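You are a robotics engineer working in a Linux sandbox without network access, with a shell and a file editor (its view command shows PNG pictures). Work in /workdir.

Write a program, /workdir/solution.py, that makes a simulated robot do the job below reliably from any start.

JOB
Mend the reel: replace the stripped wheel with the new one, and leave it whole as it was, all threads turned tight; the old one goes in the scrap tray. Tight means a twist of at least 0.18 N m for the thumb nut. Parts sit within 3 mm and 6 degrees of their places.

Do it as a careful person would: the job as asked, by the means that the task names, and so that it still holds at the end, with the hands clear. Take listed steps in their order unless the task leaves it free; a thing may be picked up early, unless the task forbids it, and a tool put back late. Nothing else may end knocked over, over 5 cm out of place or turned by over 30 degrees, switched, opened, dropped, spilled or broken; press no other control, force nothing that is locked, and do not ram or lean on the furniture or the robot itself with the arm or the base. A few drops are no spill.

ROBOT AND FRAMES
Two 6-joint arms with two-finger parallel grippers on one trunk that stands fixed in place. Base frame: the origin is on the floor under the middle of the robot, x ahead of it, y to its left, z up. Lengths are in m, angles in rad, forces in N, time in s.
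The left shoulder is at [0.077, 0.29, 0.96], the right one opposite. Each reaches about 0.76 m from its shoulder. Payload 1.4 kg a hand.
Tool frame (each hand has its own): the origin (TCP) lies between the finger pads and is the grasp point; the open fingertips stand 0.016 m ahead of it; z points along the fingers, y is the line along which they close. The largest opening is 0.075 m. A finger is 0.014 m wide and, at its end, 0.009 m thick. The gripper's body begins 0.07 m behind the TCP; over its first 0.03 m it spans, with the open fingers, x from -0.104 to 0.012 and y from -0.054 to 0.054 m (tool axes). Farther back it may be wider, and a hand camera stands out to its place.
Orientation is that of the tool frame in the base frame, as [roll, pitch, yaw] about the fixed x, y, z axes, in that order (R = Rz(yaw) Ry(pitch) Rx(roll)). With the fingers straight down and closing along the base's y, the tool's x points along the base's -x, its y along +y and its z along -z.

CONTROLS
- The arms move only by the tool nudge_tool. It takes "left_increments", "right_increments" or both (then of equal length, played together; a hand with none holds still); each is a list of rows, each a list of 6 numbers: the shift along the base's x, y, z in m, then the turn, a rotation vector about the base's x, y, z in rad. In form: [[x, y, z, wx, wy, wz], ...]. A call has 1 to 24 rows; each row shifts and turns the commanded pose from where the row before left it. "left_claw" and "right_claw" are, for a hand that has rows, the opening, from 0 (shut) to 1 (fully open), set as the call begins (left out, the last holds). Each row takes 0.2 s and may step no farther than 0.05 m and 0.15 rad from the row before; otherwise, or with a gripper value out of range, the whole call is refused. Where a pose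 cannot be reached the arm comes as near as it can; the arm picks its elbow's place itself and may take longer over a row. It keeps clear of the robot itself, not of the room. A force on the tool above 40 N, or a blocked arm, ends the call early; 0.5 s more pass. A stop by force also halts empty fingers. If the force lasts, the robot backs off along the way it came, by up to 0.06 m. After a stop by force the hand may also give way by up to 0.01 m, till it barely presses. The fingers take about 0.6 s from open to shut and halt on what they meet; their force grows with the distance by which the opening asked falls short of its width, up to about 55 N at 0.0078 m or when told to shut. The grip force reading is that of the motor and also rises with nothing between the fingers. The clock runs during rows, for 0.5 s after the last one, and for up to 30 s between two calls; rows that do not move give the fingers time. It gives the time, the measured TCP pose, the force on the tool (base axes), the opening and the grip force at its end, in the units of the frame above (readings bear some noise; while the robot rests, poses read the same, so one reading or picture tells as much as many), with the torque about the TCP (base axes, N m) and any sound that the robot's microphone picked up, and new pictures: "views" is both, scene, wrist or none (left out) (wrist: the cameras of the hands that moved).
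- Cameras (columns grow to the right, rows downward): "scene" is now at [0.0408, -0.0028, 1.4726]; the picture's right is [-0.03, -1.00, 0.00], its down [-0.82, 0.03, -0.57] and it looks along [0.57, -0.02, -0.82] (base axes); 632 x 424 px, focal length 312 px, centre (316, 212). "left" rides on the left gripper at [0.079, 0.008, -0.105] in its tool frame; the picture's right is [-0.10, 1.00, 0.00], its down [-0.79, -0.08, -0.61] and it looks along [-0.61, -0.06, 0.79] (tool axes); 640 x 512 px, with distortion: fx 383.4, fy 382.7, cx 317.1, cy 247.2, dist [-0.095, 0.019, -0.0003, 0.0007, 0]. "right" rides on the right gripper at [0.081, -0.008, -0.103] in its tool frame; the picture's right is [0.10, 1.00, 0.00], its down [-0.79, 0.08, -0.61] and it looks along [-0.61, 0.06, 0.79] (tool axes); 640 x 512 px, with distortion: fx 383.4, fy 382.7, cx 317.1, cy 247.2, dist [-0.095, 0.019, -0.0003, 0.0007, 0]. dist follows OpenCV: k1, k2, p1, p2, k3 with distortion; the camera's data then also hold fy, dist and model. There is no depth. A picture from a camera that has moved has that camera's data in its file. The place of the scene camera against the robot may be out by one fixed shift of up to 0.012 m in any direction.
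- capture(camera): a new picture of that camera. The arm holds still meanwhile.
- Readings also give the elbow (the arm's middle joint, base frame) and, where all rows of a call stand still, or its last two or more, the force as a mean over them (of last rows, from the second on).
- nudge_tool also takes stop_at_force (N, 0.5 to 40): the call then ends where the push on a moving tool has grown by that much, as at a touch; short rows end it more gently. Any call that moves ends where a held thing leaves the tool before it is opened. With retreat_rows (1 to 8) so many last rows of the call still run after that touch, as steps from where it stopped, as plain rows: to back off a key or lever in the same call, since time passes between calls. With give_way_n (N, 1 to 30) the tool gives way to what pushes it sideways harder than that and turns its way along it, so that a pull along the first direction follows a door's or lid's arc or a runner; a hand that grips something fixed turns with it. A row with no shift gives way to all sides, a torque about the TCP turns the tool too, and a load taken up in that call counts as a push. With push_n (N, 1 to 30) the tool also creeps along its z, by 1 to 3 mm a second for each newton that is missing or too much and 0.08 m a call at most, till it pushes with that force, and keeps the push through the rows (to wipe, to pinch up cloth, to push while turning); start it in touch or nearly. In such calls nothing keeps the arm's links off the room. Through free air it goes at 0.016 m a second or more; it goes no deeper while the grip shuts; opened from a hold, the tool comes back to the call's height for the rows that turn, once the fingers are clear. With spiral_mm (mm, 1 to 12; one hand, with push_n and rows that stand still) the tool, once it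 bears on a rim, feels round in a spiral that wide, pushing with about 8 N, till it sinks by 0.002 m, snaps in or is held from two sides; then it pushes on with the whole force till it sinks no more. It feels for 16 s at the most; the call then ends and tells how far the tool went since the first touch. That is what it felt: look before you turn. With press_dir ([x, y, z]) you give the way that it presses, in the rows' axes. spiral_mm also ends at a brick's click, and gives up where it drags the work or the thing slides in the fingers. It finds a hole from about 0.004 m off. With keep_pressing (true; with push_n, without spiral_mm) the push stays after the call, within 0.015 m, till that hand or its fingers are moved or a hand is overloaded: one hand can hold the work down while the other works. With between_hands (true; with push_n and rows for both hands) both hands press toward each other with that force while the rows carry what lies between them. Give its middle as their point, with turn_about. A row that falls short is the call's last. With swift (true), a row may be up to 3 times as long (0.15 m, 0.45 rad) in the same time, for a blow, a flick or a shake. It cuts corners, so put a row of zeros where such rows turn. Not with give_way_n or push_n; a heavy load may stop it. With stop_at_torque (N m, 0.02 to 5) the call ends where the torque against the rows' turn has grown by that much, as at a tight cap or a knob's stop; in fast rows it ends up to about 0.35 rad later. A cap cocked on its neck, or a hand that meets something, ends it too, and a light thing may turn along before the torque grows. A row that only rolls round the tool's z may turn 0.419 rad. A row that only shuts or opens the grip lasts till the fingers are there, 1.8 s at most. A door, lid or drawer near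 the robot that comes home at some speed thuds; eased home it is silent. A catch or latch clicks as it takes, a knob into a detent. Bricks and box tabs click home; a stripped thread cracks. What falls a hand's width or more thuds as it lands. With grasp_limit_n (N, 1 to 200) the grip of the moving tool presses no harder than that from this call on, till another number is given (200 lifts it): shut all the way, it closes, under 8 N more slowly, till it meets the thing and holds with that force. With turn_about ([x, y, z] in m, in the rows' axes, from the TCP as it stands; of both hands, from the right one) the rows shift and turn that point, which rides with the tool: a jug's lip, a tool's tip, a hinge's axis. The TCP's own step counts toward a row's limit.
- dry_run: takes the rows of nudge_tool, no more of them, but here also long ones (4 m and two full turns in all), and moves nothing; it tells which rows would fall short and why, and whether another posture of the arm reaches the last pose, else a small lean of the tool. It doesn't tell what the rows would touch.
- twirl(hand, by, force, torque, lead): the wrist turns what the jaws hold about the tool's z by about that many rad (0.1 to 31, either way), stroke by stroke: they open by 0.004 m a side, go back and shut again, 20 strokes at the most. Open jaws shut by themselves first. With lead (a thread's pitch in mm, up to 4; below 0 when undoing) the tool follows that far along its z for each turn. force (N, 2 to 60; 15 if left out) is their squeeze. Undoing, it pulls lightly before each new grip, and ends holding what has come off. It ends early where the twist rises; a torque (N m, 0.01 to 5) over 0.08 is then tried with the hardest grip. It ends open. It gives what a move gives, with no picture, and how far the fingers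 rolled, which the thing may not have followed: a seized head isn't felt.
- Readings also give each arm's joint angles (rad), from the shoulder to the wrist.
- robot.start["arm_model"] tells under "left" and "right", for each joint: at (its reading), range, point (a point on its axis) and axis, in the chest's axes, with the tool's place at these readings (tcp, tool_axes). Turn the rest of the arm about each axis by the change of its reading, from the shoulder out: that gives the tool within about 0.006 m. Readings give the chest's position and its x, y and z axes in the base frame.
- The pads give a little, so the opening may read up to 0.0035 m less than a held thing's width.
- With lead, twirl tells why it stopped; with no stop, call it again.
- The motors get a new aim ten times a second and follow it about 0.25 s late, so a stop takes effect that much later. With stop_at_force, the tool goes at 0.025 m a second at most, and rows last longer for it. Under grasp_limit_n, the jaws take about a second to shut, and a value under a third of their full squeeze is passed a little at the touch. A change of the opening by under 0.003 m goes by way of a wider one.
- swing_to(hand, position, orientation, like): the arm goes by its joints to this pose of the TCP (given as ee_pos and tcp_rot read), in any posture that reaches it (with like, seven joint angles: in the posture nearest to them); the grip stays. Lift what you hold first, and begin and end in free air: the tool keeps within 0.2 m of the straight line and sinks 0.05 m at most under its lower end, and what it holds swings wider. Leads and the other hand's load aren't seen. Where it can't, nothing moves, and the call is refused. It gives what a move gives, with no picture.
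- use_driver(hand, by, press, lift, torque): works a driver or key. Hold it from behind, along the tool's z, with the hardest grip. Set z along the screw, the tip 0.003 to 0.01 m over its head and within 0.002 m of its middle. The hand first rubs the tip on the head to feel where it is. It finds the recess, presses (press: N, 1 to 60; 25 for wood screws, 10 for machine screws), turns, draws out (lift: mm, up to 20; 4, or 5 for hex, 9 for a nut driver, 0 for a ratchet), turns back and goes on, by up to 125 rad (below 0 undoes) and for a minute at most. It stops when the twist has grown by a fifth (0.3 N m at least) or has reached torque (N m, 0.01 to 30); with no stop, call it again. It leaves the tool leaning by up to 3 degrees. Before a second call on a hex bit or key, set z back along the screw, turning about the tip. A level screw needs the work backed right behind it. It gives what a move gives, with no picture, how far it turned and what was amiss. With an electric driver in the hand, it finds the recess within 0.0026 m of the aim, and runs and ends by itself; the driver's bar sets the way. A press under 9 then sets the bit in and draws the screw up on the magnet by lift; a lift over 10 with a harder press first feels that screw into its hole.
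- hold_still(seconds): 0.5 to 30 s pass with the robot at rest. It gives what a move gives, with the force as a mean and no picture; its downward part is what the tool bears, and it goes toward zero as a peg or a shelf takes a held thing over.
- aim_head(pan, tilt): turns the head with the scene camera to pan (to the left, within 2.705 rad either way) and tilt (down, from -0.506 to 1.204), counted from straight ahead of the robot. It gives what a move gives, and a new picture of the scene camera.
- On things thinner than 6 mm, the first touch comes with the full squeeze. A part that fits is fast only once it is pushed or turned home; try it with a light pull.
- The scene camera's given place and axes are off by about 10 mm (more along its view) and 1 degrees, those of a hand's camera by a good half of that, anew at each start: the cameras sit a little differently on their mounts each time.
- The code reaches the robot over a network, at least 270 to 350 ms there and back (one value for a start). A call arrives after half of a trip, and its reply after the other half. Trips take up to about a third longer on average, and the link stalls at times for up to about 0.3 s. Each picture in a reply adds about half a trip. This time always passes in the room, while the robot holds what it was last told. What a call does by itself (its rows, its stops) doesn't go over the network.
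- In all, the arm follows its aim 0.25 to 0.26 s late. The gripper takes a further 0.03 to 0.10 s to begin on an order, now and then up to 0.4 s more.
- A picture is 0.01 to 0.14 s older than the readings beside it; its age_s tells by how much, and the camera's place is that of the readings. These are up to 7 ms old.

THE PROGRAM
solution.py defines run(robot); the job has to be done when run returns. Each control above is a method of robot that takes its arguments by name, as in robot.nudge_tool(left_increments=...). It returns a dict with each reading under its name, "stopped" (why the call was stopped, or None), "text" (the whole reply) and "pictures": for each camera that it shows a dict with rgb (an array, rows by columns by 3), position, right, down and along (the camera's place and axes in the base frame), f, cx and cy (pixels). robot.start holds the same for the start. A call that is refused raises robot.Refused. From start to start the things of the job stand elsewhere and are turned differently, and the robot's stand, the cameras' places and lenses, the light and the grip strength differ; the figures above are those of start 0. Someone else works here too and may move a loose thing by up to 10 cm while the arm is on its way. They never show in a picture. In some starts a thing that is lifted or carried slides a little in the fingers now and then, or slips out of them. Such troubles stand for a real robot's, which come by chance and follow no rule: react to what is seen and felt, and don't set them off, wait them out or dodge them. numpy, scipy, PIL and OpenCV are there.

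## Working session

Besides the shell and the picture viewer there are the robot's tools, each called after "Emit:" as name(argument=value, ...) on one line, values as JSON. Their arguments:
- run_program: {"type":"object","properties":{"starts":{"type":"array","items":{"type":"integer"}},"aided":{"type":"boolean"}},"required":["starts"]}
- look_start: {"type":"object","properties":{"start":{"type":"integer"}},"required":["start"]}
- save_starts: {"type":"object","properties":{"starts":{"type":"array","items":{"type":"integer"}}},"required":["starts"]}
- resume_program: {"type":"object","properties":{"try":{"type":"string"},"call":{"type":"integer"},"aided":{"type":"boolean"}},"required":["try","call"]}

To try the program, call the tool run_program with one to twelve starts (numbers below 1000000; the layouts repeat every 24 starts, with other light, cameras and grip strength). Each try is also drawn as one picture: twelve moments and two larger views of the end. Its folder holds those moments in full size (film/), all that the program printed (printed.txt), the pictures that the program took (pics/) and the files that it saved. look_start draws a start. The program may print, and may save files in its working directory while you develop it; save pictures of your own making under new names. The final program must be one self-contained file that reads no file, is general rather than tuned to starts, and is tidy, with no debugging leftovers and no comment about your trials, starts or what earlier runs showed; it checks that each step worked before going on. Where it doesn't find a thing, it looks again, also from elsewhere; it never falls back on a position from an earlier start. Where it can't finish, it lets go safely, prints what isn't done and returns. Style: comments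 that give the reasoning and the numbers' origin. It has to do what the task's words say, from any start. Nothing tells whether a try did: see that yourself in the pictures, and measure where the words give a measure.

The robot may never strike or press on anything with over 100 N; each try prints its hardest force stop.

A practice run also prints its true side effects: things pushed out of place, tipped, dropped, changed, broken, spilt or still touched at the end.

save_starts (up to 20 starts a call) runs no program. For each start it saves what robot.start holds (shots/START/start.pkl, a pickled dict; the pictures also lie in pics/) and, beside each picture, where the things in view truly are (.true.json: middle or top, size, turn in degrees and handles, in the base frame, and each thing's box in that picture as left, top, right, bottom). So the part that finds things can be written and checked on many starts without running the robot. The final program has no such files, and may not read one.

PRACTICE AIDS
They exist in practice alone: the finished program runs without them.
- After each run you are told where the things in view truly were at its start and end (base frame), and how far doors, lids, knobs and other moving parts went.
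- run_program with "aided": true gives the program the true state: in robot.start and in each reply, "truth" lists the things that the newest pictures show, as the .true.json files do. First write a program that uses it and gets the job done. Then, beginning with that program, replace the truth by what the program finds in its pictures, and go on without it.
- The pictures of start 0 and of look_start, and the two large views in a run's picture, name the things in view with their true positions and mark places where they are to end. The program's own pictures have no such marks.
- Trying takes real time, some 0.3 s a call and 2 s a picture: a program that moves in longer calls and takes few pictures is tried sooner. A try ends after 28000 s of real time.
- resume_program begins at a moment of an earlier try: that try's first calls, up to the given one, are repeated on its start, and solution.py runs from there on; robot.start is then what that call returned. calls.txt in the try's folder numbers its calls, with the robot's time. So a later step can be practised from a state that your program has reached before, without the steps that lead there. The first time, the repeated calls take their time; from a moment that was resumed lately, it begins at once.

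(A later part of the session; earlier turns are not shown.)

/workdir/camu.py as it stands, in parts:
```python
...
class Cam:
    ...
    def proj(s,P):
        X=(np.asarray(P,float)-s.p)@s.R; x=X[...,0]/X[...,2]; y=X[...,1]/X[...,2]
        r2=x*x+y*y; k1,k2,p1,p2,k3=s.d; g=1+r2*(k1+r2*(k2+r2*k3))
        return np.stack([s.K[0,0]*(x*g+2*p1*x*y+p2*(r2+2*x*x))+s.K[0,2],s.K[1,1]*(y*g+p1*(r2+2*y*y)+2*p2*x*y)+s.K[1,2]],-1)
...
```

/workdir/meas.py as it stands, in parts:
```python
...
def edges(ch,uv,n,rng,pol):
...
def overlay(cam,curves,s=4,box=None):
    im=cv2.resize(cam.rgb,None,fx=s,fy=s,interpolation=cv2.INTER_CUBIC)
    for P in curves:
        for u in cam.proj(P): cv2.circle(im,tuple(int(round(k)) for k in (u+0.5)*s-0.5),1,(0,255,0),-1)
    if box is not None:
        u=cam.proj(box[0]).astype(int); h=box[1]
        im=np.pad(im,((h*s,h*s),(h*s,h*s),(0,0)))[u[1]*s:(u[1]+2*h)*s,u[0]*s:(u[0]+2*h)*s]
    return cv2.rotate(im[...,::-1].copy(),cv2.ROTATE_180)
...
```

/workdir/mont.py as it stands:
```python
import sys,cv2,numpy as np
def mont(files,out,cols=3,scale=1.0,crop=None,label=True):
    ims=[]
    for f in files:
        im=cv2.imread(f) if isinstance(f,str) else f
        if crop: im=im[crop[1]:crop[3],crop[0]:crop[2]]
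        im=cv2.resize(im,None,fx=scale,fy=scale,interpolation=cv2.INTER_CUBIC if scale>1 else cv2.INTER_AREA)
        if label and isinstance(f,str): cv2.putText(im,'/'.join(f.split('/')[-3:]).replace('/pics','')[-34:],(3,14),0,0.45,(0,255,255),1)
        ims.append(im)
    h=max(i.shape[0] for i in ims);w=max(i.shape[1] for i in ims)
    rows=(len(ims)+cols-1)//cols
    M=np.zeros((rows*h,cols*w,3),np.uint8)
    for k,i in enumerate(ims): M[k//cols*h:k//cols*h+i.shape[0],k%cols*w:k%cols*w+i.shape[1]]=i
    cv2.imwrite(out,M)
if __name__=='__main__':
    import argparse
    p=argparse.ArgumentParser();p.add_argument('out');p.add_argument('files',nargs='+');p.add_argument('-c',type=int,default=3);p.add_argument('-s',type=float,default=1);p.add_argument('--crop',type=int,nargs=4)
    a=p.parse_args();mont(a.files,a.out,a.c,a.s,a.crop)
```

View /workdir/v/a.png

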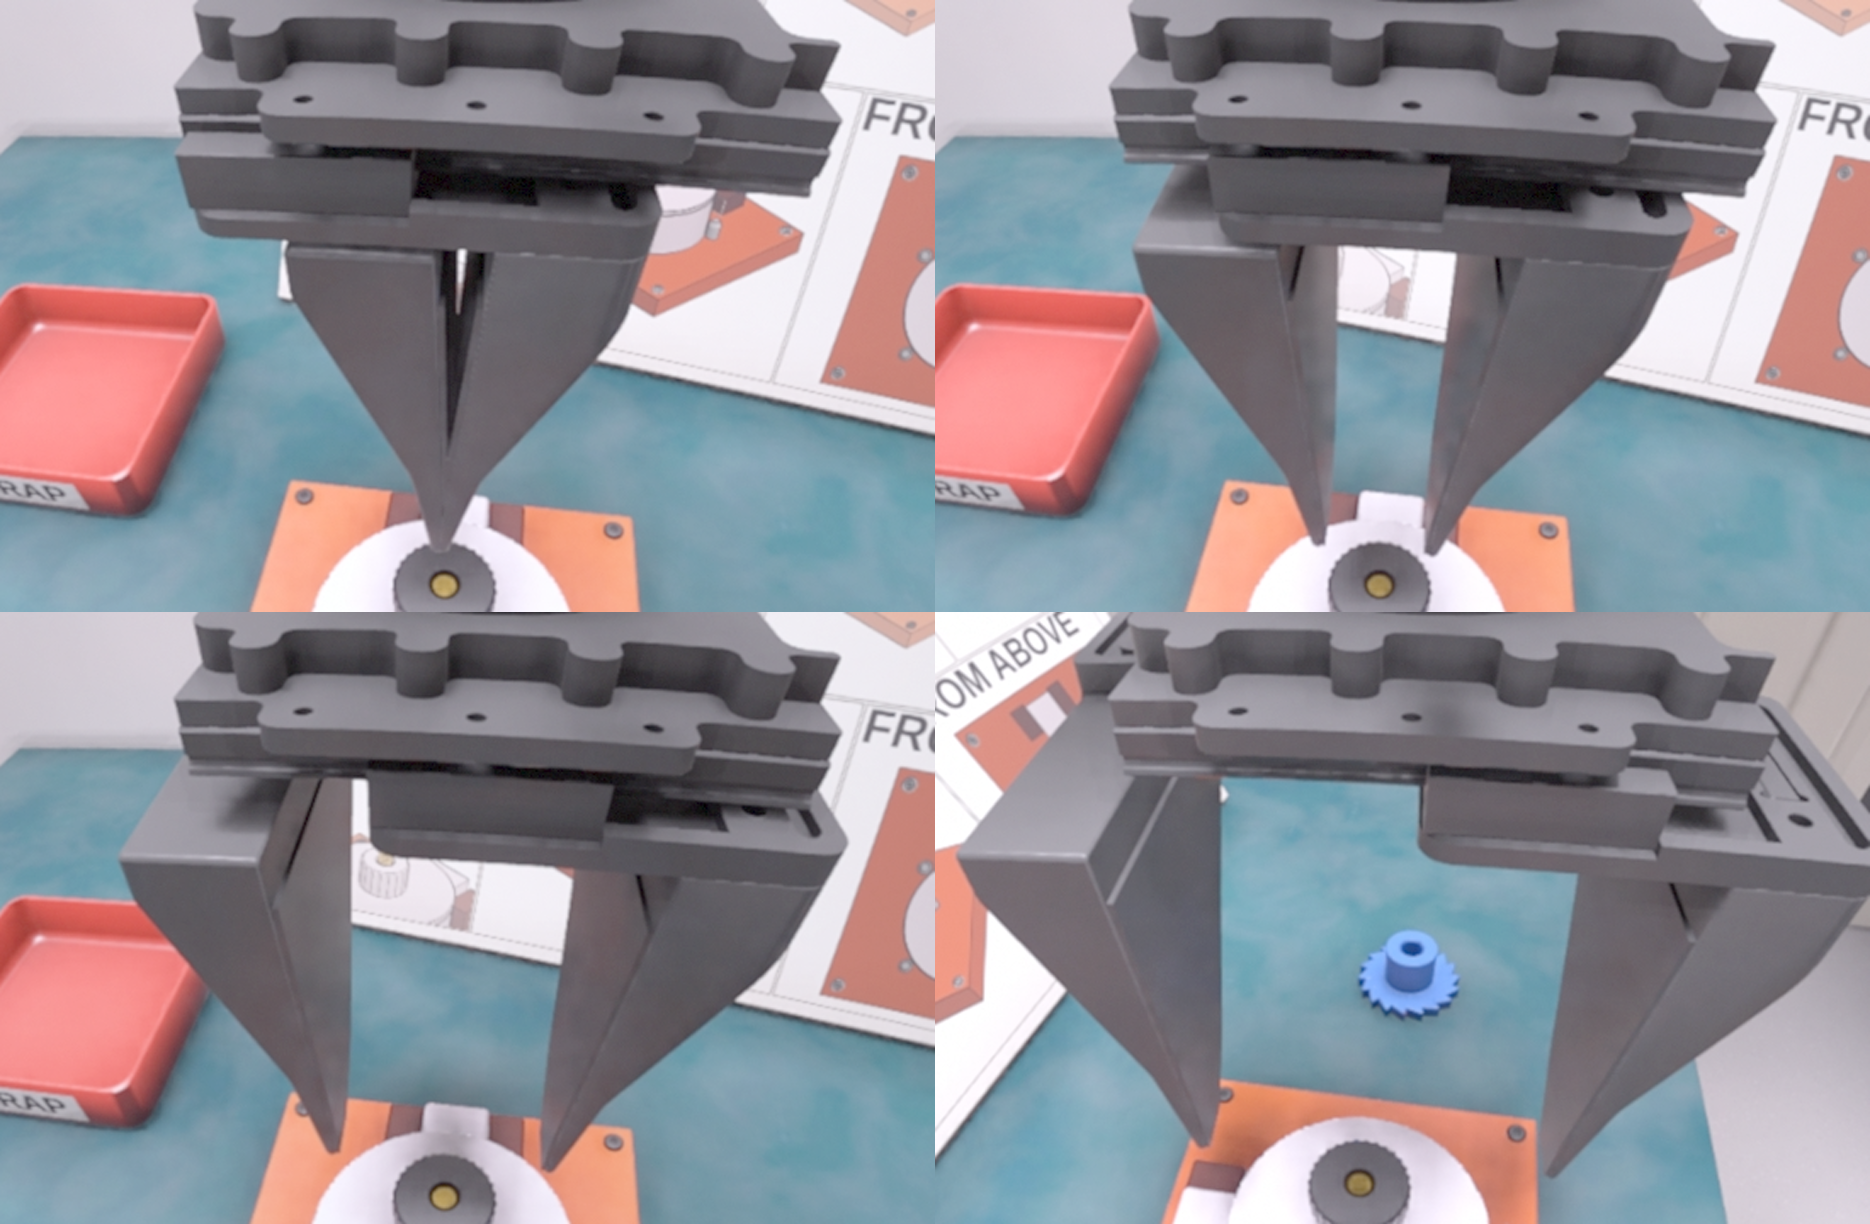

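View /workdir/v/b.png

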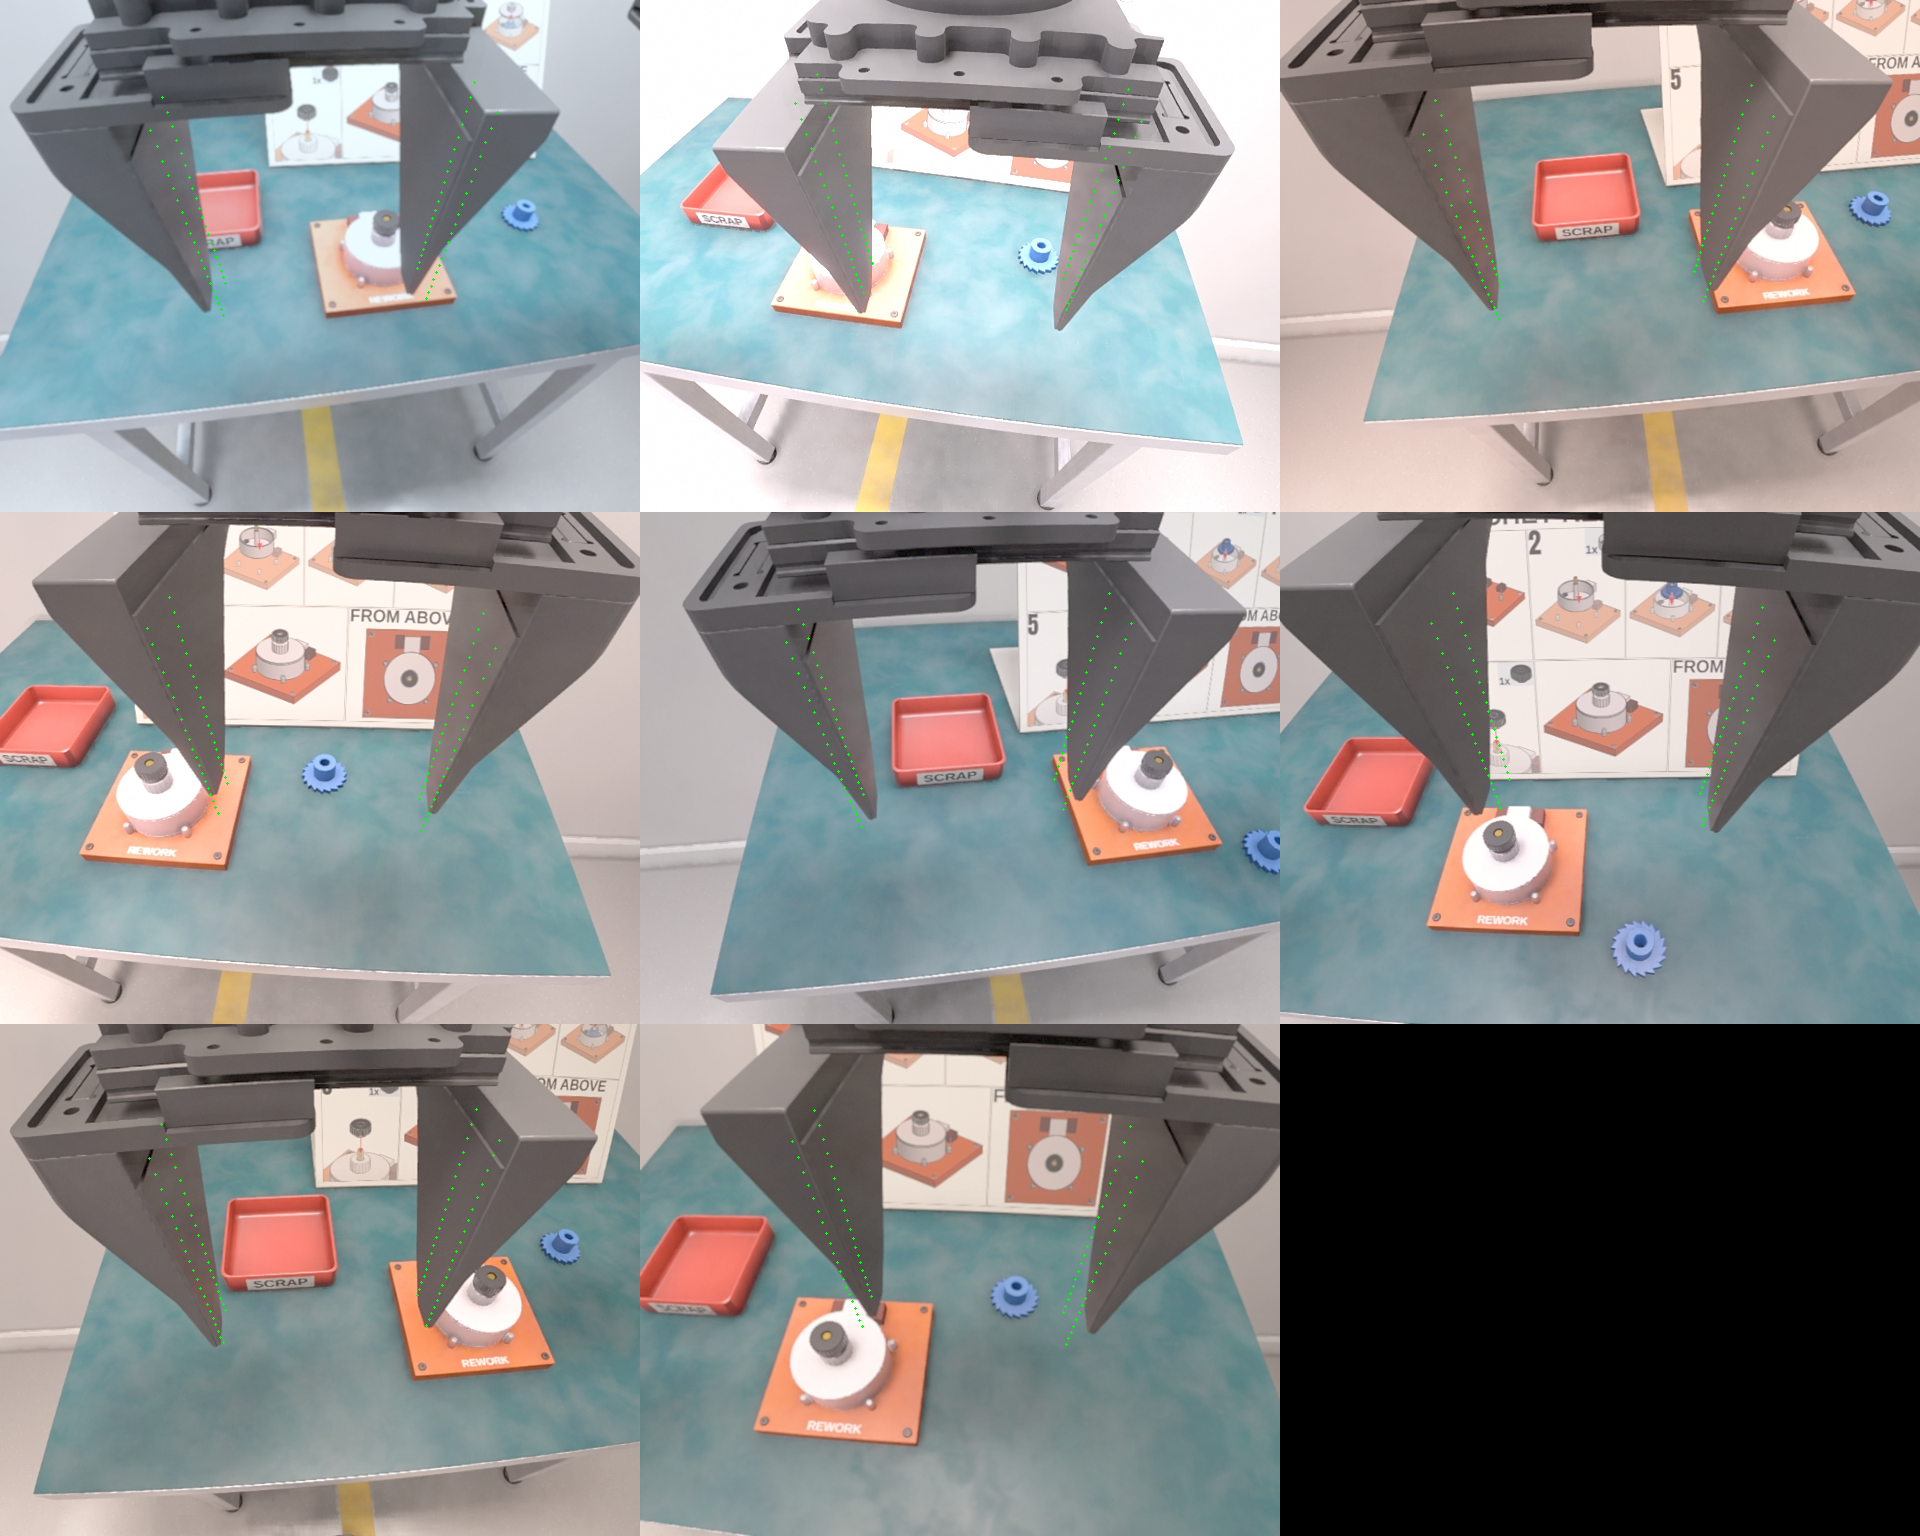

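Emit:
save_starts(starts=[1000,1001,1002,1003,1004,1005,1006,1007,1008,1009,1010,1011,1012,1013,1014,1015,1016,1017,1018,1019])

```text
shots/1000: start.pkl, pics/000_scene.true.json, pics/000_right.true.json, pics/000_left.true.json
shots/1001: start.pkl, pics/000_scene.true.json, pics/000_right.true.json, pics/000_left.true.json
shots/1002: start.pkl, pics/000_scene.true.json, pics/000_right.true.json, pics/000_left.true.json
shots/1003: start.pkl, pics/000_scene.true.json, pics/000_right.true.json, pics/000_left.true.json
shots/1004: start.pkl, pics/000_scene.true.json, pics/000_right.true.json, pics/000_left.true.json
shots/1005: start.pkl, pics/000_scene.true.json, pics/000_right.true.json, pics/000_left.true.json
shots/1006: start.pkl, pics/000_scene.true.json, pics/000_right.true.json, pics/000_left.true.json
shots/1007: start.pkl, pics/000_scene.true.json, pics/000_right.true.json, pics/000_left.true.json
shots/1008: start.pkl, pics/000_scene.true.json, pics/000_right.true.json, pics/000_left.true.json
shots/1009: start.pkl, pics/000_scene.true.json, pics/000_right.true.json, pics/000_left.true.json
shots/1010: start.pkl, pics/000_scene.true.json, pics/000_right.true.json, pics/000_left.true.json
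shots/1011: start.pkl, pics/000_scene.true.json, pics/000_right.true.json, pics/000_left.true.json
shots/1012: start.pkl, pics/000_scene.true.json, pics/000_right.true.json, pics/000_left.true.json
shots/1013: start.pkl, pics/000_scene.true.json, pics/000_right.true.json, pics/000_left.true.json
shots/1014: start.pkl, pics/000_scene.true.json, pics/000_right.true.json, pics/000_left.true.json
shots/1015: start.pkl, pics/000_scene.true.json, pics/000_right.true.json, pics/000_left.true.json
shots/1016: start.pkl, pics/000_scene.true.json, pics/000_right.true.json, pics/000_left.true.json
shots/1017: start.pkl, pics/000_scene.true.json, pics/000_right.true.json, pics/000_left.true.json
shots/1018: start.pkl, pics/000_scene.true.json, pics/000_right.true.json, pics/000_left.true.json
shots/1019: start.pkl, pics/000_scene.true.json, pics/000_right.true.json, pics/000_left.true.json
```

Emit:
save_starts(starts=[1020,1021,1022,1023,1024,1025,1026,1027,1028,1029,1030,1031,1032,1033,1034,1035,1036,1037,1038,1039])

```text
shots/1020: start.pkl, pics/000_scene.true.json, pics/000_right.true.json, pics/000_left.true.json
shots/1021: start.pkl, pics/000_scene.true.json, pics/000_right.true.json, pics/000_left.true.json
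shots/1022: start.pkl, pics/000_scene.true.json, pics/000_right.true.json, pics/000_left.true.json
shots/1023: start.pkl, pics/000_scene.true.json, pics/000_right.true.json, pics/000_left.true.json
shots/1024: start.pkl, pics/000_scene.true.json, pics/000_right.true.json, pics/000_left.true.json
shots/1025: start.pkl, pics/000_scene.true.json, pics/000_right.true.json, pics/000_left.true.json
shots/1026: start.pkl, pics/000_scene.true.json, pics/000_right.true.json, pics/000_left.true.json
shots/1027: start.pkl, pics/000_scene.true.json, pics/000_right.true.json, pics/000_left.true.json
shots/1028: start.pkl, pics/000_scene.true.json, pics/000_right.true.json, pics/000_left.true.json
shots/1029: start.pkl, pics/000_scene.true.json, pics/000_right.true.json, pics/000_left.true.json
shots/1030: start.pkl, pics/000_scene.true.json, pics/000_right.true.json, pics/000_left.true.json
shots/1031: start.pkl, pics/000_scene.true.json, pics/000_right.true.json, pics/000_left.true.json
shots/1032: start.pkl, pics/000_scene.true.json, pics/000_right.true.json, pics/000_left.true.json
shots/1033: start.pkl, pics/000_scene.true.json, pics/000_right.true.json, pics/000_left.true.json
shots/1034: start.pkl, pics/000_scene.true.json, pics/000_right.true.json, pics/000_left.true.json
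shots/1035: start.pkl, pics/000_scene.true.json, pics/000_right.true.json, pics/000_left.true.json
shots/1036: start.pkl, pics/000_scene.true.json, pics/000_right.true.json, pics/000_left.true.json
shots/1037: start.pkl, pics/000_scene.true.json, pics/000_right.true.json, pics/000_left.true.json
shots/1038: start.pkl, pics/000_scene.true.json, pics/000_right.true.json, pics/000_left.true.json
shots/1039: start.pkl, pics/000_scene.true.json, pics/000_right.true.json, pics/000_left.true.json
```

```bash
cd /workdir; cat > fing.py <<'E'
from meas import *
import glob
from scipy.sparse import lil_matrix
log=pickle.load(open('runs/005_start5/log.pkl','rb'))
P=[(a,r) for k,a,r in log if r.get('pictures') and 'right' in r['pictures']]
def nominal(h):
    s=1 if h=='left' else -1
    al=np.array([-0.6094,-0.0597*s,0.7906]); ri=np.array([-0.0975*s,0.9952,0]); 
    return Rot.from_matrix(np.array([ri,np.cross(al,ri),al]).T).as_matrix(),np.array([0.0795,0.0078*s,-0.1046])
def px(x,y,ox,oy): return np.array([639-((x-ox+.5)/1.7-.5+90),511-((y-oy+.5)/1.7-.5)])
A2=[(1135,250),(1290,480),(1314,545),(1324,545),(1333,490),(1337,300)]
A4=[(958,855),(1153,1077),(1200,1146),(1211,1146),(1222,1092),(1220,900)]
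B2=[(1675,270),(1630,350),(1473,483),(1436,555),(1425,553),(1428,510),(1451,300)]
B4=[(1865,895),(1812,965),(1612,1112),(1555,1176),(1546,1175),(1548,1120),(1572,922)]
cam=Cam(P[4][1]['pictures']['right'],*nominal('right'))
def tri(a,b,sg):
    def res(X): return np.r_[cam.proj(X+[0,sg*0.0112,0])-px(*a,935,0),cam.proj(X+[0,sg*0.03755,0])-px(*b,935,612)]
    r=least_squares(res,[0,0,0.]); return r.x,r.fun
if __name__=='__main__':
  for a,b in zip(A2,A4): x,f=tri(a,b,1);print(x*1000,f)
  for a,b in zip(B2,B4): x,f=tri(a,b,-1);print(x*1000,f)
E
python3 fing.py
```

```text
[  7.4   14.72 -52.17] [-0.01  0.19  0.01 -0.2 ]
[10.52 -4.86 -5.24] [-0.09  1.1   0.09 -1.12]
[ 7.19 -8.38 25.11] [-0.02  0.25  0.02 -0.26]
[  6.19 -10.55  26.48] [-0.03  0.3   0.03 -0.3 ]
[ -5.71 -11.46  21.4 ] [-0.02  0.27  0.02 -0.27]
[-34.2   -9.55 -11.95] [-0.09  1.47  0.08 -1.49]
[  5.53 -35.24 -53.62] [-0.13  1.51  0.15 -1.53]
[  9.6  -32.03 -43.29] [-0.31  3.74  0.35 -3.79]
[  8.27 -16.61  -4.15] [ 0.14 -1.82 -0.14  1.83]
[  8.37 -13.26  23.02] [-0.01  0.11  0.01 -0.11]
[  9.43 -10.58  20.81] [ 0.01 -0.13 -0.01  0.13]
[ -0.44 -10.72  16.41] [-0.27  3.33  0.26 -3.33]
[-34.03 -11.98 -13.4 ] [ 0.02 -0.26 -0.02  0.26]
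```

```bash
cd /workdir; cat > fing2.py <<'E'
from fing import *
import time
A=np.array([[4,25.4,-59],[7,5.8,-12],[4,2.2,16],[4,0,16],[-7,0,11],[-37,1,-19]])/1000
B=np.array([[3,-24.5,-60],[6,-21.3,-50],[5,-5.9,-11],[4,-2.2,16],[4,0,16],[-7,0,11],[-37,-1,-19]])/1000
V=np.r_[A,B]; SG=np.r_[np.ones(6),-np.ones(7)]
SEG=[(0,1,12),(1,2,8),(2,3,1),(3,4,4),(4,5,12),(6,7,3),(7,8,12),(8,9,8),(9,10,1),(10,11,4),(11,12,12)]
I=np.array([(a,b) for a,b,n in SEG for k in range(n)]); T=np.array([0.08+0.84*(k+.5)/n for a,b,n in SEG for k in range(n)])
def pts(V,w,h):
    W=V+np.outer(SG,[0,w/2,0]); 
    if h=='left': W=W*[1,-1,1]
    return W[I[:,0]]*(1-T[:,None])+W[I[:,1]]*T[:,None],W[I[:,1]]-W[I[:,0]]
def mk(c,h,x):
    R,p=nominal(h); return Cam(c,rv(x[:3])@R,p+x[3:])
def normals(cam,X,D,h):
    uv=cam.proj(X); tg=cam.proj(X+1e-3*D)-uv; n=np.c_[-tg[:,1],tg[:,0]]; n/=np.linalg.norm(n,axis=1)[:,None]
    return uv,n*(SG[I[:,0]]*(1 if h=='left' else -1))[:,None]
def chan(c): return np.sqrt(c['rgb'].max(-1).astype(np.float32))*16
def coarse(c,h,w,V):
    cam=mk(c,h,np.zeros(6)); X,D=pts(V,w,h); uv,n=normals(cam,X,D,h)
    ch=cv2.GaussianBlur(chan(c),(0,0),1.5); gx=cv2.Sobel(ch,5,1,0)/8; gy=cv2.Sobel(ch,5,0,1)/8
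    g=np.stack(np.meshgrid(np.arange(-14,14.1,.7),np.arange(-14,14.1,.7),np.arange(-24,24.1,2),indexing='ij'),-1).reshape(-1,3)/1000@cam.R.T
    u=np.round(cam.proj(X[None,::2]-g[:,None])).astype(int); a=np.clip(u[...,0],0,639); b=np.clip(u[...,1],0,511)
    s=np.clip(gx[b,a]*n[::2,0]+gy[b,a]*n[::2,1],-5,5).mean(1)
    return np.r_[0,0,0,g[s.argmax()]],s.max()
if __name__=='__main__':
    groups=[('right',[(r['pictures']['right'],r['right_width']) for a,r in P[3:14]])]
    for f in sorted(glob.glob('shots/*/start.pkl')):
        st=pickle.load(open(f,'rb'))
        for h in ('left','right'): groups.append((h,[(st['pictures'][h],0.075)]))
    X0=[]
    for h,L in groups:
        x,s=coarse(L[-1][0],h,L[-1][1],V); X0.append(x)
    X0=np.array(X0); print(X0.mean(0)*1000,X0.std(0)*1000)
    CH=[[chan(c) for c,w in L] for h,L in groups]
    for rng in (7,5,3,2,2):
        O=[]
        for gi,(h,L) in enumerate(groups):
            for (c,w),ch in zip(L,CH[gi]):
                cam=mk(c,h,X0[gi]); X,D=pts(V,w,h); uv,n=normals(cam,X,D,h); e,s=edges(ch,uv,n,rng,1); O.append((gi,c,h,w,e,n,s>5))
        nv=V.size; V0=V.copy()
        def res(z):
            Vv=z[:nv].reshape(-1,3); Xs=z[nv:].reshape(-1,6); r=[]
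            for gi,c,h,w,e,n,m in O:
                r.append((((mk(c,h,Xs[gi]).proj(pts(Vv,w,h)[0])-e)*n).sum(1)*m))
            return np.concatenate(r+[(Xs*np.r_[[0.3/0.009]*3,[0.3/0.005]*3]).ravel(),(Vv-V0).ravel()*300])
        z=np.r_[V.ravel(),X0.ravel()]
        for it in range(4):
            r=res(z); J=np.zeros((len(r),len(z))); N=len(T)
            for k in range(nv):
                d=z.copy();d[k]+=1e-6;J[:,k]=(res(d)-r)/1e-6
            own=np.r_[np.repeat([o[0] for o in O],N),np.repeat(np.arange(len(groups)),6),-np.ones(nv)].astype(int)
            for k in range(6):
                d=z.copy();d[nv+k::6]+=1e-6;dr=(res(d)-r)/1e-6;m=own>=0
                J[np.nonzero(m)[0],nv+6*own[m]+k]=dr[m]
            wt=np.ones(len(r)); wt[:N*len(O)]=1/(1+(r[:N*len(O)]/(0.15*rng+0.1))**2)
            z-=np.linalg.solve(J.T@(J*wt[:,None]),J.T@(wt*r))
        V=z[:nv].reshape(-1,3); X0=z[nv:].reshape(-1,6); r=res(z)[:N*len(O)]
        print(rng,np.median(np.abs(r)),X0.mean(0)*1000,X0.std(0)*1000)
    print(V*1000); print(np.median(r.reshape(-1,N),0)); print(X0[0]*1000)
    print(np.sort(np.median(np.abs(r.reshape(-1,N)),1)))
    hs=np.array([h for h,L in groups])
    for h in ('left','right'):print(h,X0[hs==h].mean(0)*1000,X0[hs==h].std(0)*1000, np.abs(X0[hs==h]).max(0)*1000)
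    pickle.dump((V,X0),open('fing.pkl','wb'))
    mont([overlay(mk(groups[g][1][k][0],groups[g][0],X0[g]),[pts(V,groups[g][1][k][1],groups[g][0])[0]],2)[:720] for g,k in ((0,0),(0,6),(1,0),(2,0))],'v/a.png',2,0.75)
E
time python3 fing2.py
```

```text
[ 0.    0.    0.    3.91  0.26 -1.34] [ 0.    0.    0.   11.49  9.77 13.73]
7 0.0 [-1.1   0.86  1.35  2.07  0.45 -0.09] [17.38 19.08 18.72 11.62  8.38 13.55]
5 0.0 [-0.73  0.74  0.58  0.85  0.3   0.25] [18.09 21.9  19.81 11.42  8.   13.68]
3 0.0 [-0.05  0.29  1.09  0.09  0.51  0.89] [16.5  15.97 15.39 10.98  7.87 13.34]
2 0.0 [-0.53  0.26  1.12 -0.33  0.46  1.07] [14.02 11.64 12.25 10.88  7.62 13.11]
2 0.0 [-0.74  0.08  1.68 -0.49  0.51  0.9 ] [13.22 11.76 11.91 10.91  7.52 12.79]
[[  4.72  25.51 -66.55]
 [ 15.98  -3.47 -12.82]
 [ -1.44   7.56  20.86]
 [ -4.18   6.53  22.56]
 [ -0.9   -3.72  -5.64]
 [-33.93   1.44 -30.31]
 [  1.81 -19.67 -63.2 ]
 [  3.51 -15.9  -47.22]
 [  8.11   3.59 -11.61]
 [ -4.55  -2.11  16.08]
 [ -0.47   3.52  23.4 ]
 [ -9.29   2.97  18.35]
 [-37.64   4.58 -23.49]]
[0. 0. 0. 0. 0. 0. 0. 0. 0. 0. 0. 0. 0. 0. 0. 0. 0. 0. 0. 0. 0. 0. 0. 0. 0. 0. 0. 0. 0. 0. 0. 0. 0. 0. 0. 0. 0. 0. 0. 0. 0. 0. 0. 0. 0. 0. 0. 0. 0. 0. 0. 0. 0. 0. 0. 0. 0. 0. 0. 0. 0. 0. 0. 0. 0. 0.
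 0. 0. 0. 0. 0. 0. 0. 0. 0. 0. 0.]
[-1.24 48.32 13.5  -5.35 -6.93  7.  ]
[0. 0. 0. 0. 0. 0. 0. 0. 0. 0. 0. 0. 0. 0. 0. 0. 0. 0. 0. 0. 0. 0. 0. 0. 0. 0. 0. 0. 0. 0. 0. 0. 0. 0. 0. 0. 0. 0. 0. 0. 0. 0. 0. 0. 0. 0. 0. 0. 0. 0. 0. 0. 0. 0. 0. 0. 0. 0. 0. 0. 0. 0. 0. 0. 0. 0.
 0. 0. 0. 0. 0. 0. 0. 0. 0. 0. 0. 0. 0. 0. 0. 0. 0. 0. 0. 0. 0. 0. 0. 0. 0. 0. 0. 0. 0. 0. 0. 0. 0. 0. 0. 0. 0. 0. 0. 0. 0. 0. 0. 0. 0. 0. 0. 0. 0. 0. 0. 0. 0. 0. 0. 0. 0. 0. 0. 0. 0. 0. 0. 0. 0. 0.
 0. 0. 0. 0. 0. 0. 0.]
left [-1.03  0.52  1.61  0.14  0.9   2.11] [13.31 10.38 10.53 11.07  7.85 12.88] [34.07 35.29 31.62 25.2  15.28 30.3 ]
right [-0.45 -0.36  1.74 -1.11  0.12 -0.29] [13.12 12.96 13.12 10.71  7.16 12.59] [34.74 48.32 31.09 20.46 16.35 26.84]
real	2m30.292s
user	2m22.037s
sys	0m13.647s
```

View /workdir/v/a.png

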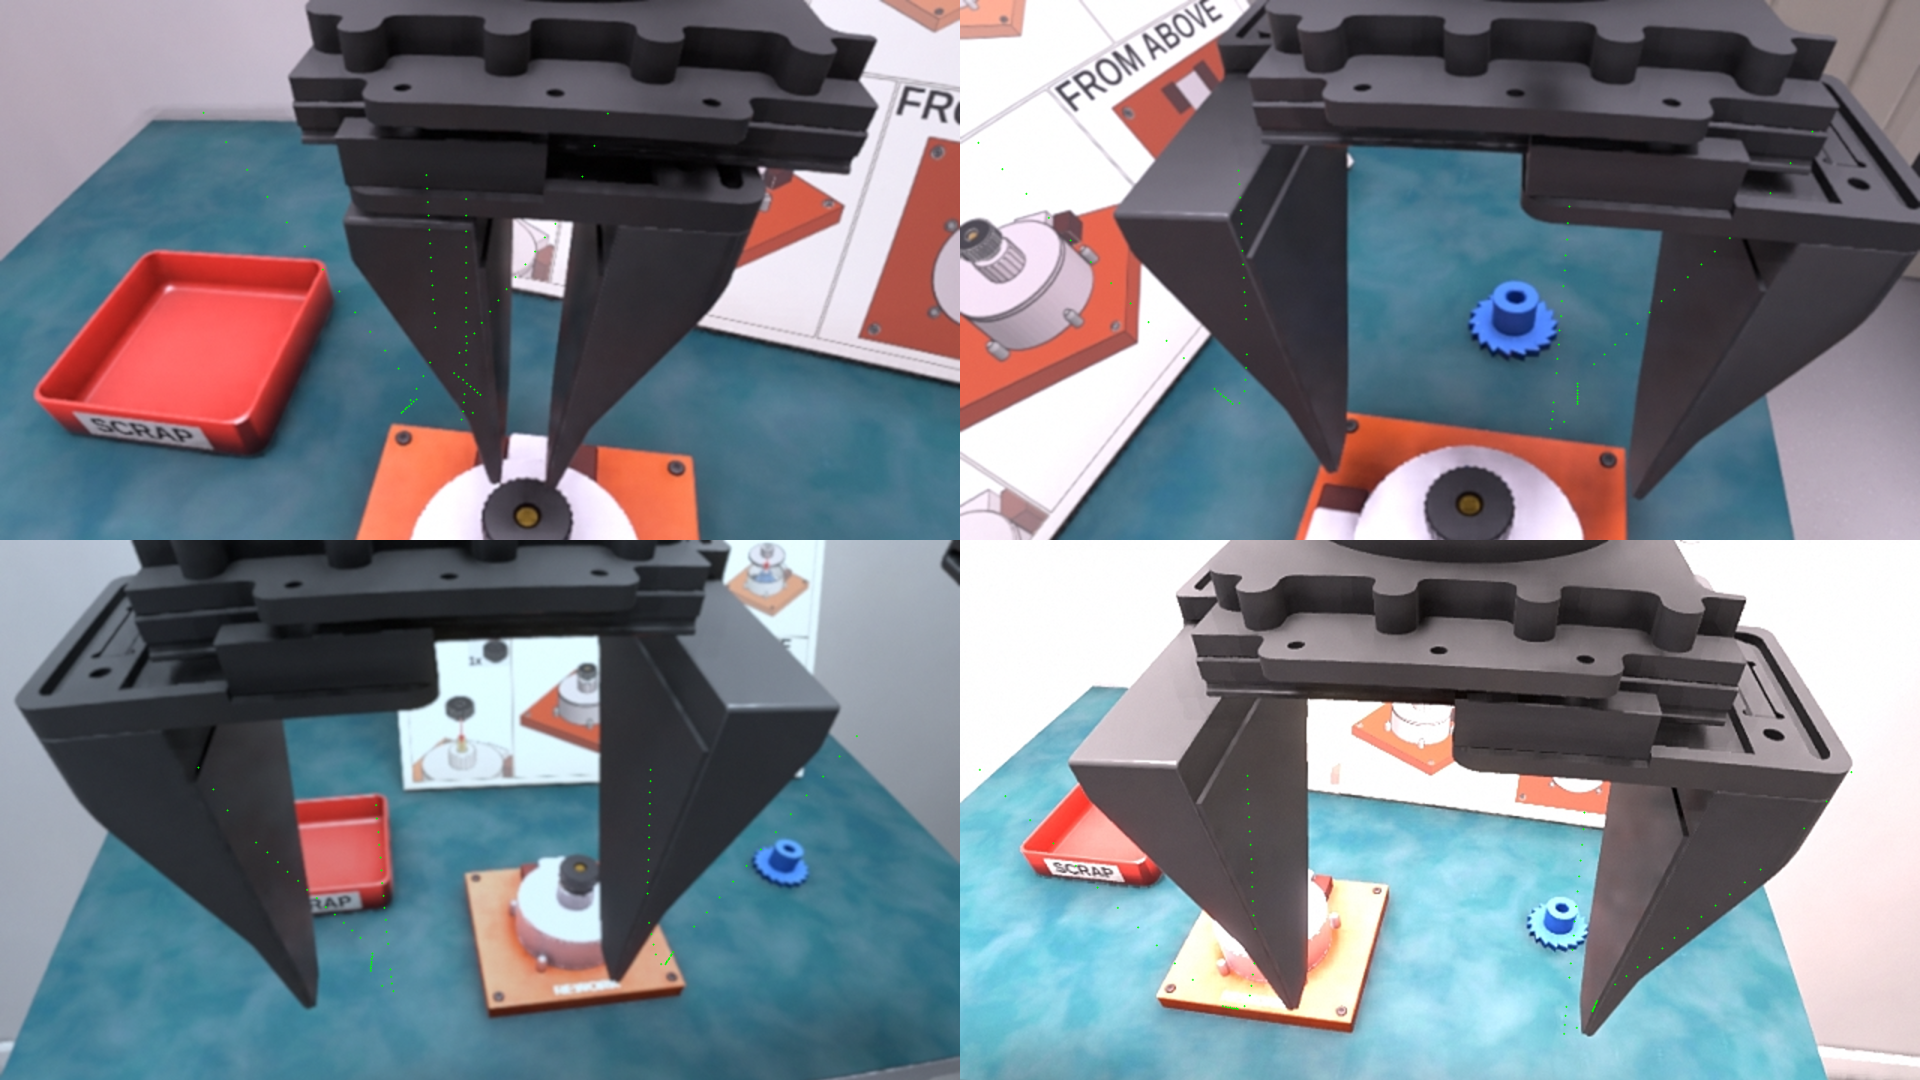

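```bash
cd /workdir; sed -i "s/(1 if h=='left' else -1))\[:,None\]/(-1 if h=='left' else 1))[:,None]/" fing2.py; time python3 fing2.py
```

```text
[ 0.    0.    0.   -1.49  0.45 -1.63] [0.   0.   0.   4.78 4.14 6.01]
7 0.13234604291004048 [-0.45 -0.24 -0.75 -0.66  0.31  0.06] [6.   5.61 8.1  4.74 4.   6.08]
5 0.11650593561797062 [-0.64 -0.22 -1.08 -0.63  0.26 -0.09] [6.81 5.62 6.73 4.76 3.94 6.08]
3 0.11030197096038419 [-0.64 -0.07 -1.07 -0.36  0.26  0.04] [6.78 5.7  6.52 4.76 3.93 6.08]
2 0.10636981125019712 [-0.66 -0.08 -1.12 -0.31  0.25  0.12] [6.75 5.63 6.52 4.76 3.93 6.08]
2 0.10740148905915646 [-0.65 -0.04 -1.11 -0.22  0.25  0.07] [6.73 5.63 6.55 4.75 3.91 6.08]
[[  6.67  27.54 -62.1 ]
 [  6.16   7.04 -11.74]
 [  6.11   2.46  14.46]
 [  5.54   0.24  16.28]
 [ -6.39  -0.44  14.16]
 [-37.63   1.18 -20.64]
 [  3.54 -25.14 -60.29]
 [  5.72 -23.46 -49.53]
 [  5.86  -7.49 -11.71]
 [  5.73  -2.87  14.75]
 [  5.83  -0.26  16.19]
 [ -7.02   0.23  13.93]
 [-35.85  -1.14 -18.77]]
[ 2.51 -0.02 -0.03 -0.02 -0.02 -0.01 -0.    0.   -0.01 -0.03  0.    0.   -0.03  0.    0.01  0.02  0.01  0.01 -0.01 -0.03  0.    0.04 -0.02 -0.07  0.05  0.62  0.33  0.05 -0.23 -0.36 -0.32 -0.19 -0.13
 -0.03  0.07  0.16  0.29  0.01 -0.05  0.01 -0.01 -0.    0.01 -0.   -0.   -0.   -0.   -0.    0.01 -0.    0.   -0.02 -0.01 -0.02  0.01  0.    0.01 -0.   -0.   -0.02 -0.01  0.07 -0.03 -0.09  0.08  0.59
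  0.31  0.06 -0.21 -0.38 -0.29 -0.2  -0.1  -0.02  0.07  0.17  0.25]
[-12.64  -2.51 -11.    -1.94   8.21  -8.36]
[0.06 0.07 0.07 0.07 0.07 0.07 0.08 0.08 0.08 0.08 0.08 0.08 0.08 0.08 0.08 0.08 0.09 0.09 0.09 0.09 0.09 0.09 0.09 0.09 0.09 0.09 0.09 0.09 0.09 0.09 0.09 0.09 0.09 0.09 0.09 0.09 0.09 0.09 0.09
 0.09 0.09 0.09 0.09 0.09 0.09 0.09 0.09 0.1  0.1  0.1  0.1  0.1  0.1  0.1  0.1  0.1  0.1  0.1  0.1  0.1  0.1  0.1  0.1  0.1  0.1  0.1  0.1  0.1  0.1  0.1  0.1  0.1  0.1  0.1  0.1  0.1  0.1  0.11
 0.11 0.11 0.11 0.11 0.11 0.11 0.11 0.11 0.11 0.11 0.11 0.11 0.11 0.11 0.11 0.11 0.11 0.11 0.12 0.12 0.12 0.12 0.12 0.12 0.12 0.12 0.12 0.12 0.12 0.12 0.12 0.12 0.12 0.12 0.12 0.13 0.13 0.13 0.13
 0.13 0.13 0.13 0.13 0.13 0.13 0.13 0.13 0.13 0.13 0.13 0.14 0.14 0.15 0.15 0.15 0.15 0.16 0.17 0.33 0.35 0.38]
left [-1.02 -0.1  -0.74 -0.17  0.23  0.05] [6.05 5.53 6.55 4.82 3.87 5.72] [20.04 13.57 15.55 12.74 14.18 13.46]
right [-0.29  0.01 -1.47 -0.26  0.28  0.08] [7.32 5.73 6.53 4.69 3.96 6.42] [18.16 15.77 21.43 10.97  8.96 15.08]
real	2m13.293s
user	2m5.809s
sys	0m13.619s
```

View /workdir/v/a.png

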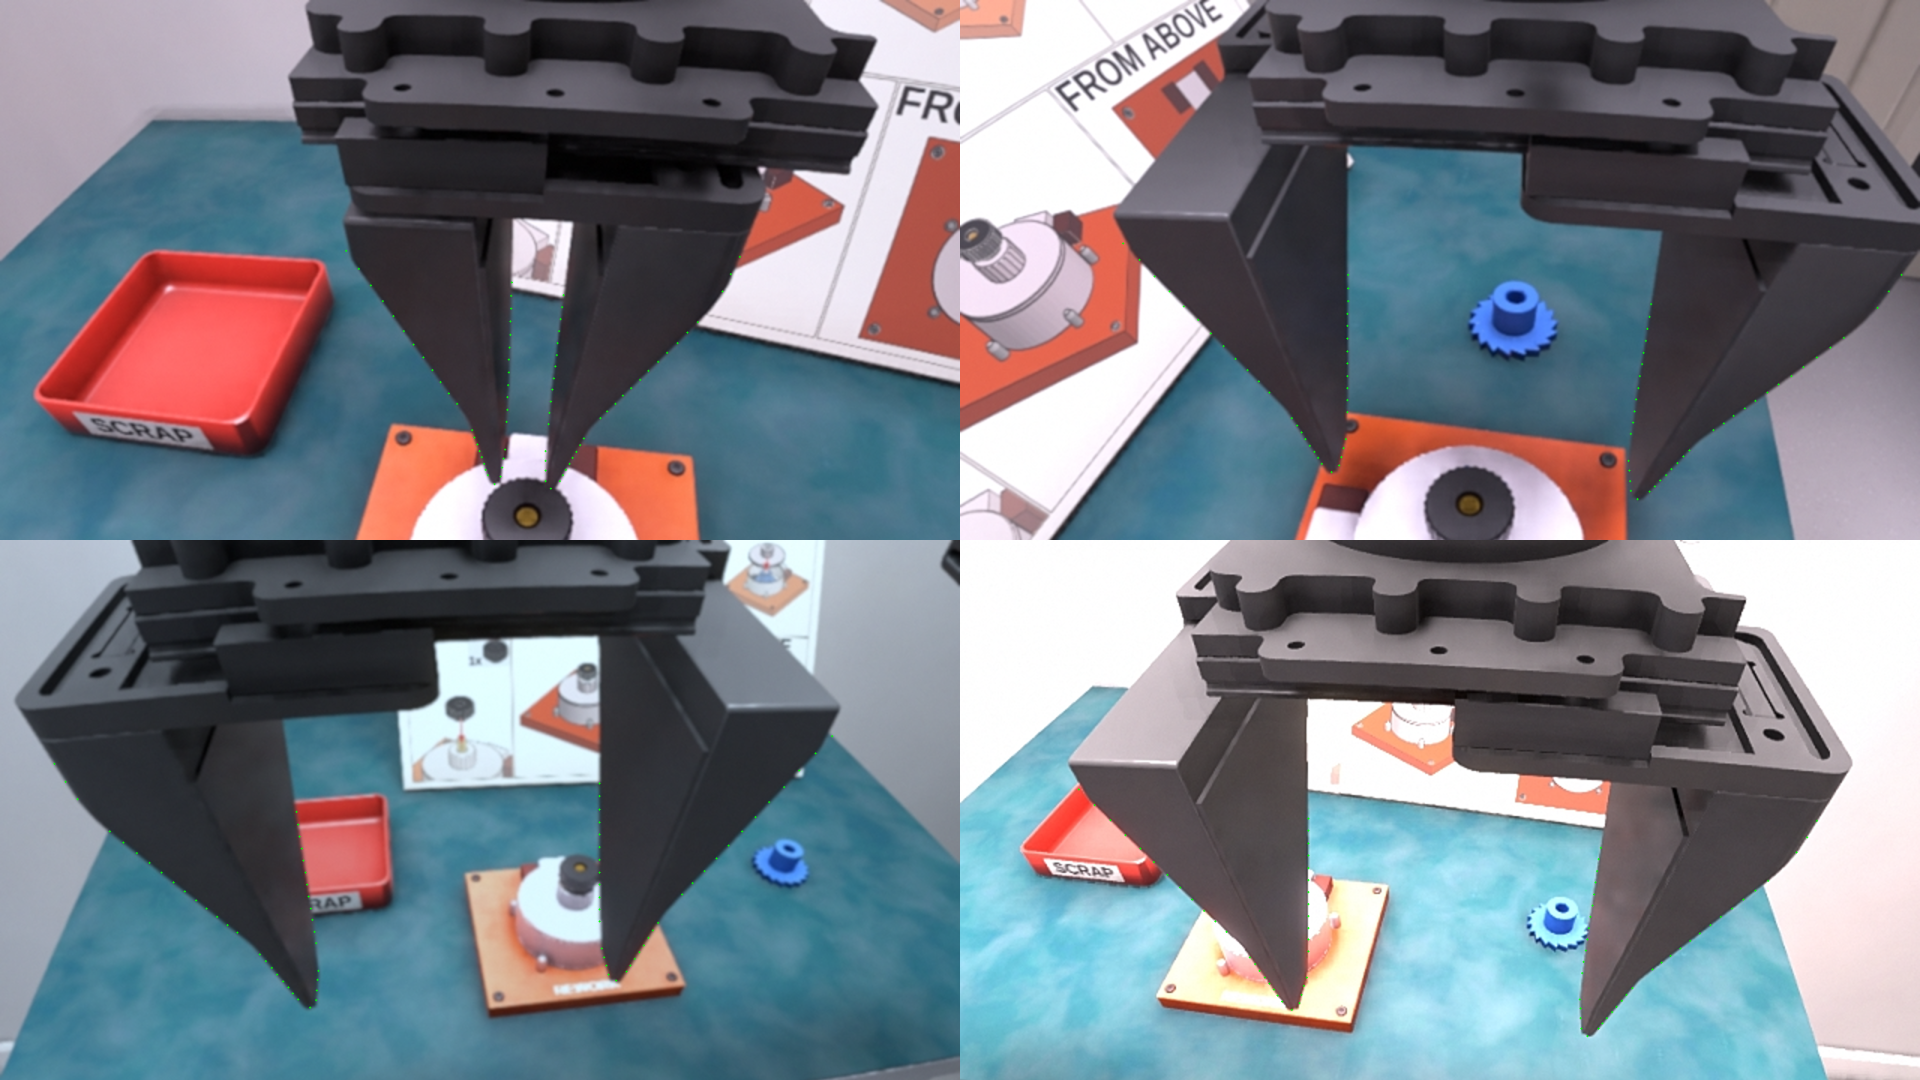

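```bash
cd /workdir; python3 - <<'E'
s=open('fing2.py').read()
a=s.index('A=np'); b=s.index('I=np')
s=s[:a]+'''A=np.array([[6.4,25.3,-57],[6.2,7.04,-11.7],[6.1,2.46,14.5],[5.6,.25,16.2],[-6.7,-.1,14],[-15,0,4.6],[-37,1.1,-20]])/1000
B=np.array([[3.5,-25.1,-60],[5.7,-23.5,-49.5],[5.9,-7.5,-11.7],[5.7,-2.9,14.7],[5.7,-.25,16.2],[-6.7,.1,14],[-15,0,4.6],[-37,-1.1,-20]])/1000
V=np.r_[A,B]; SG=np.r_[np.ones(7),-np.ones(8)]
SEG=[(0,1,12),(1,2,8),(2,3,1),(3,4,4),(4,5,4),(5,6,9),(7,8,3),(8,9,12),(9,10,8),(10,11,1),(11,12,4),(12,13,4),(13,14,9)]
'''+s[b:]
s=s.replace("for rng in (7,5,3,2,2)","for rng in (7,4,2,2,2,2)").replace("0.3/0.009","0.3/0.007")
open('fing2.py','w').write(s)
E
time python3 fing2.py | head -30
```

```text
[ 0.    0.    0.   -0.23  0.42  0.04] [0.   0.   0.   4.74 4.19 6.07]
7 0.1015260804783884 [-0.6  -0.01 -0.97 -0.13  0.27  0.03] [6.37 5.59 7.19 4.75 3.97 6.09]
4 0.09070317780287943 [-0.51 -0.02 -0.87 -0.12  0.29  0.13] [6.76 5.6  6.46 4.76 3.96 6.08]
2 0.0875333579092068 [-0.5  -0.01 -0.85 -0.11  0.3   0.11] [6.71 5.59 6.39 4.76 3.94 6.09]
2 0.08702568694041292 [-0.51 -0.   -0.87 -0.09  0.3   0.09] [6.7  5.61 6.39 4.76 3.95 6.08]
2 0.08770265522675733 [-0.51 -0.   -0.87 -0.07  0.29  0.06] [6.7  5.61 6.36 4.76 3.94 6.08]
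2 0.08788544683188643 [-0.51 -0.   -0.87 -0.06  0.29  0.05] [6.7  5.61 6.36 4.76 3.94 6.08]
[[  6.72  25.86 -57.8 ]
 [  6.32   7.01 -11.82]
 [  6.22   2.45  14.6 ]
 [  5.95   0.01  15.64]
 [ -5.07   0.03  15.62]
 [-17.49  -0.15   1.1 ]
 [-36.4    1.34 -18.85]
 [  3.81 -25.1  -59.89]
 [  6.   -23.4  -49.61]
 [  6.06  -7.49 -11.77]
 [  5.85  -2.9   14.86]
 [  6.18  -0.22  15.7 ]
 [ -4.76  -0.04  15.2 ]
 [-17.46  -0.11   1.66]
 [-35.52  -1.36 -18.14]]
[-0.01 -0.02 -0.   -0.01  0.    0.   -0.   -0.02 -0.01 -0.02  0.   -0.02 -0.03 -0.01  0.01  0.02  0.02  0.02 -0.01 -0.04  0.01 -0.    0.   -0.   -0.    0.   -0.02  0.01 -0.01  0.01 -0.02  0.   -0.01
 -0.04 -0.    0.02 -0.01  0.03  0.01 -0.09  0.02 -0.   -0.    0.   -0.    0.   -0.01  0.   -0.    0.01  0.01  0.   -0.01 -0.02 -0.    0.02  0.01  0.    0.    0.   -0.03 -0.01  0.01 -0.02  0.    0.
  0.    0.01  0.01  0.   -0.01  0.01 -0.01  0.   -0.01 -0.    0.   -0.01 -0.03]
[-12.39  -2.38 -10.3   -1.78   8.28  -8.38]
[0.05 0.05 0.06 0.06 0.06 0.06 0.06 0.06 0.06 0.06 0.07 0.07 0.07 0.07 0.07 0.07 0.07 0.07 0.07 0.07 0.07 0.07 0.07 0.07 0.07 0.07 0.07 0.07 0.07 0.07 0.07 0.07 0.07 0.07 0.07 0.07 0.07 0.07 0.07
 0.07 0.08 0.08 0.08 0.08 0.08 0.08 0.08 0.08 0.08 0.08 0.08 0.08 0.08 0.08 0.08 0.08 0.08 0.08 0.08 0.08 0.08 0.08 0.08 0.08 0.08 0.08 0.08 0.08 0.08 0.08 0.08 0.08 0.09 0.09 0.09 0.09 0.09 0.09
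 0.09 0.09 0.09 0.09 0.09 0.09 0.09 0.09 0.09 0.09 0.09 0.09 0.09 0.09 0.09 0.09 0.09 0.09 0.09 0.09 0.09 0.1  0.1  0.1  0.1  0.1  0.1  0.1  0.1  0.1  0.1  0.1  0.11 0.11 0.11 0.11 0.11 0.11 0.11
 0.11 0.11 0.11 0.11 0.11 0.12 0.12 0.12 0.12 0.12 0.12 0.12 0.13 0.14 0.14 0.14 0.14 0.14 0.15 0.33 0.34 0.37]
real	2m54.247s
user	2m44.229s
sys	0m17.033s
```

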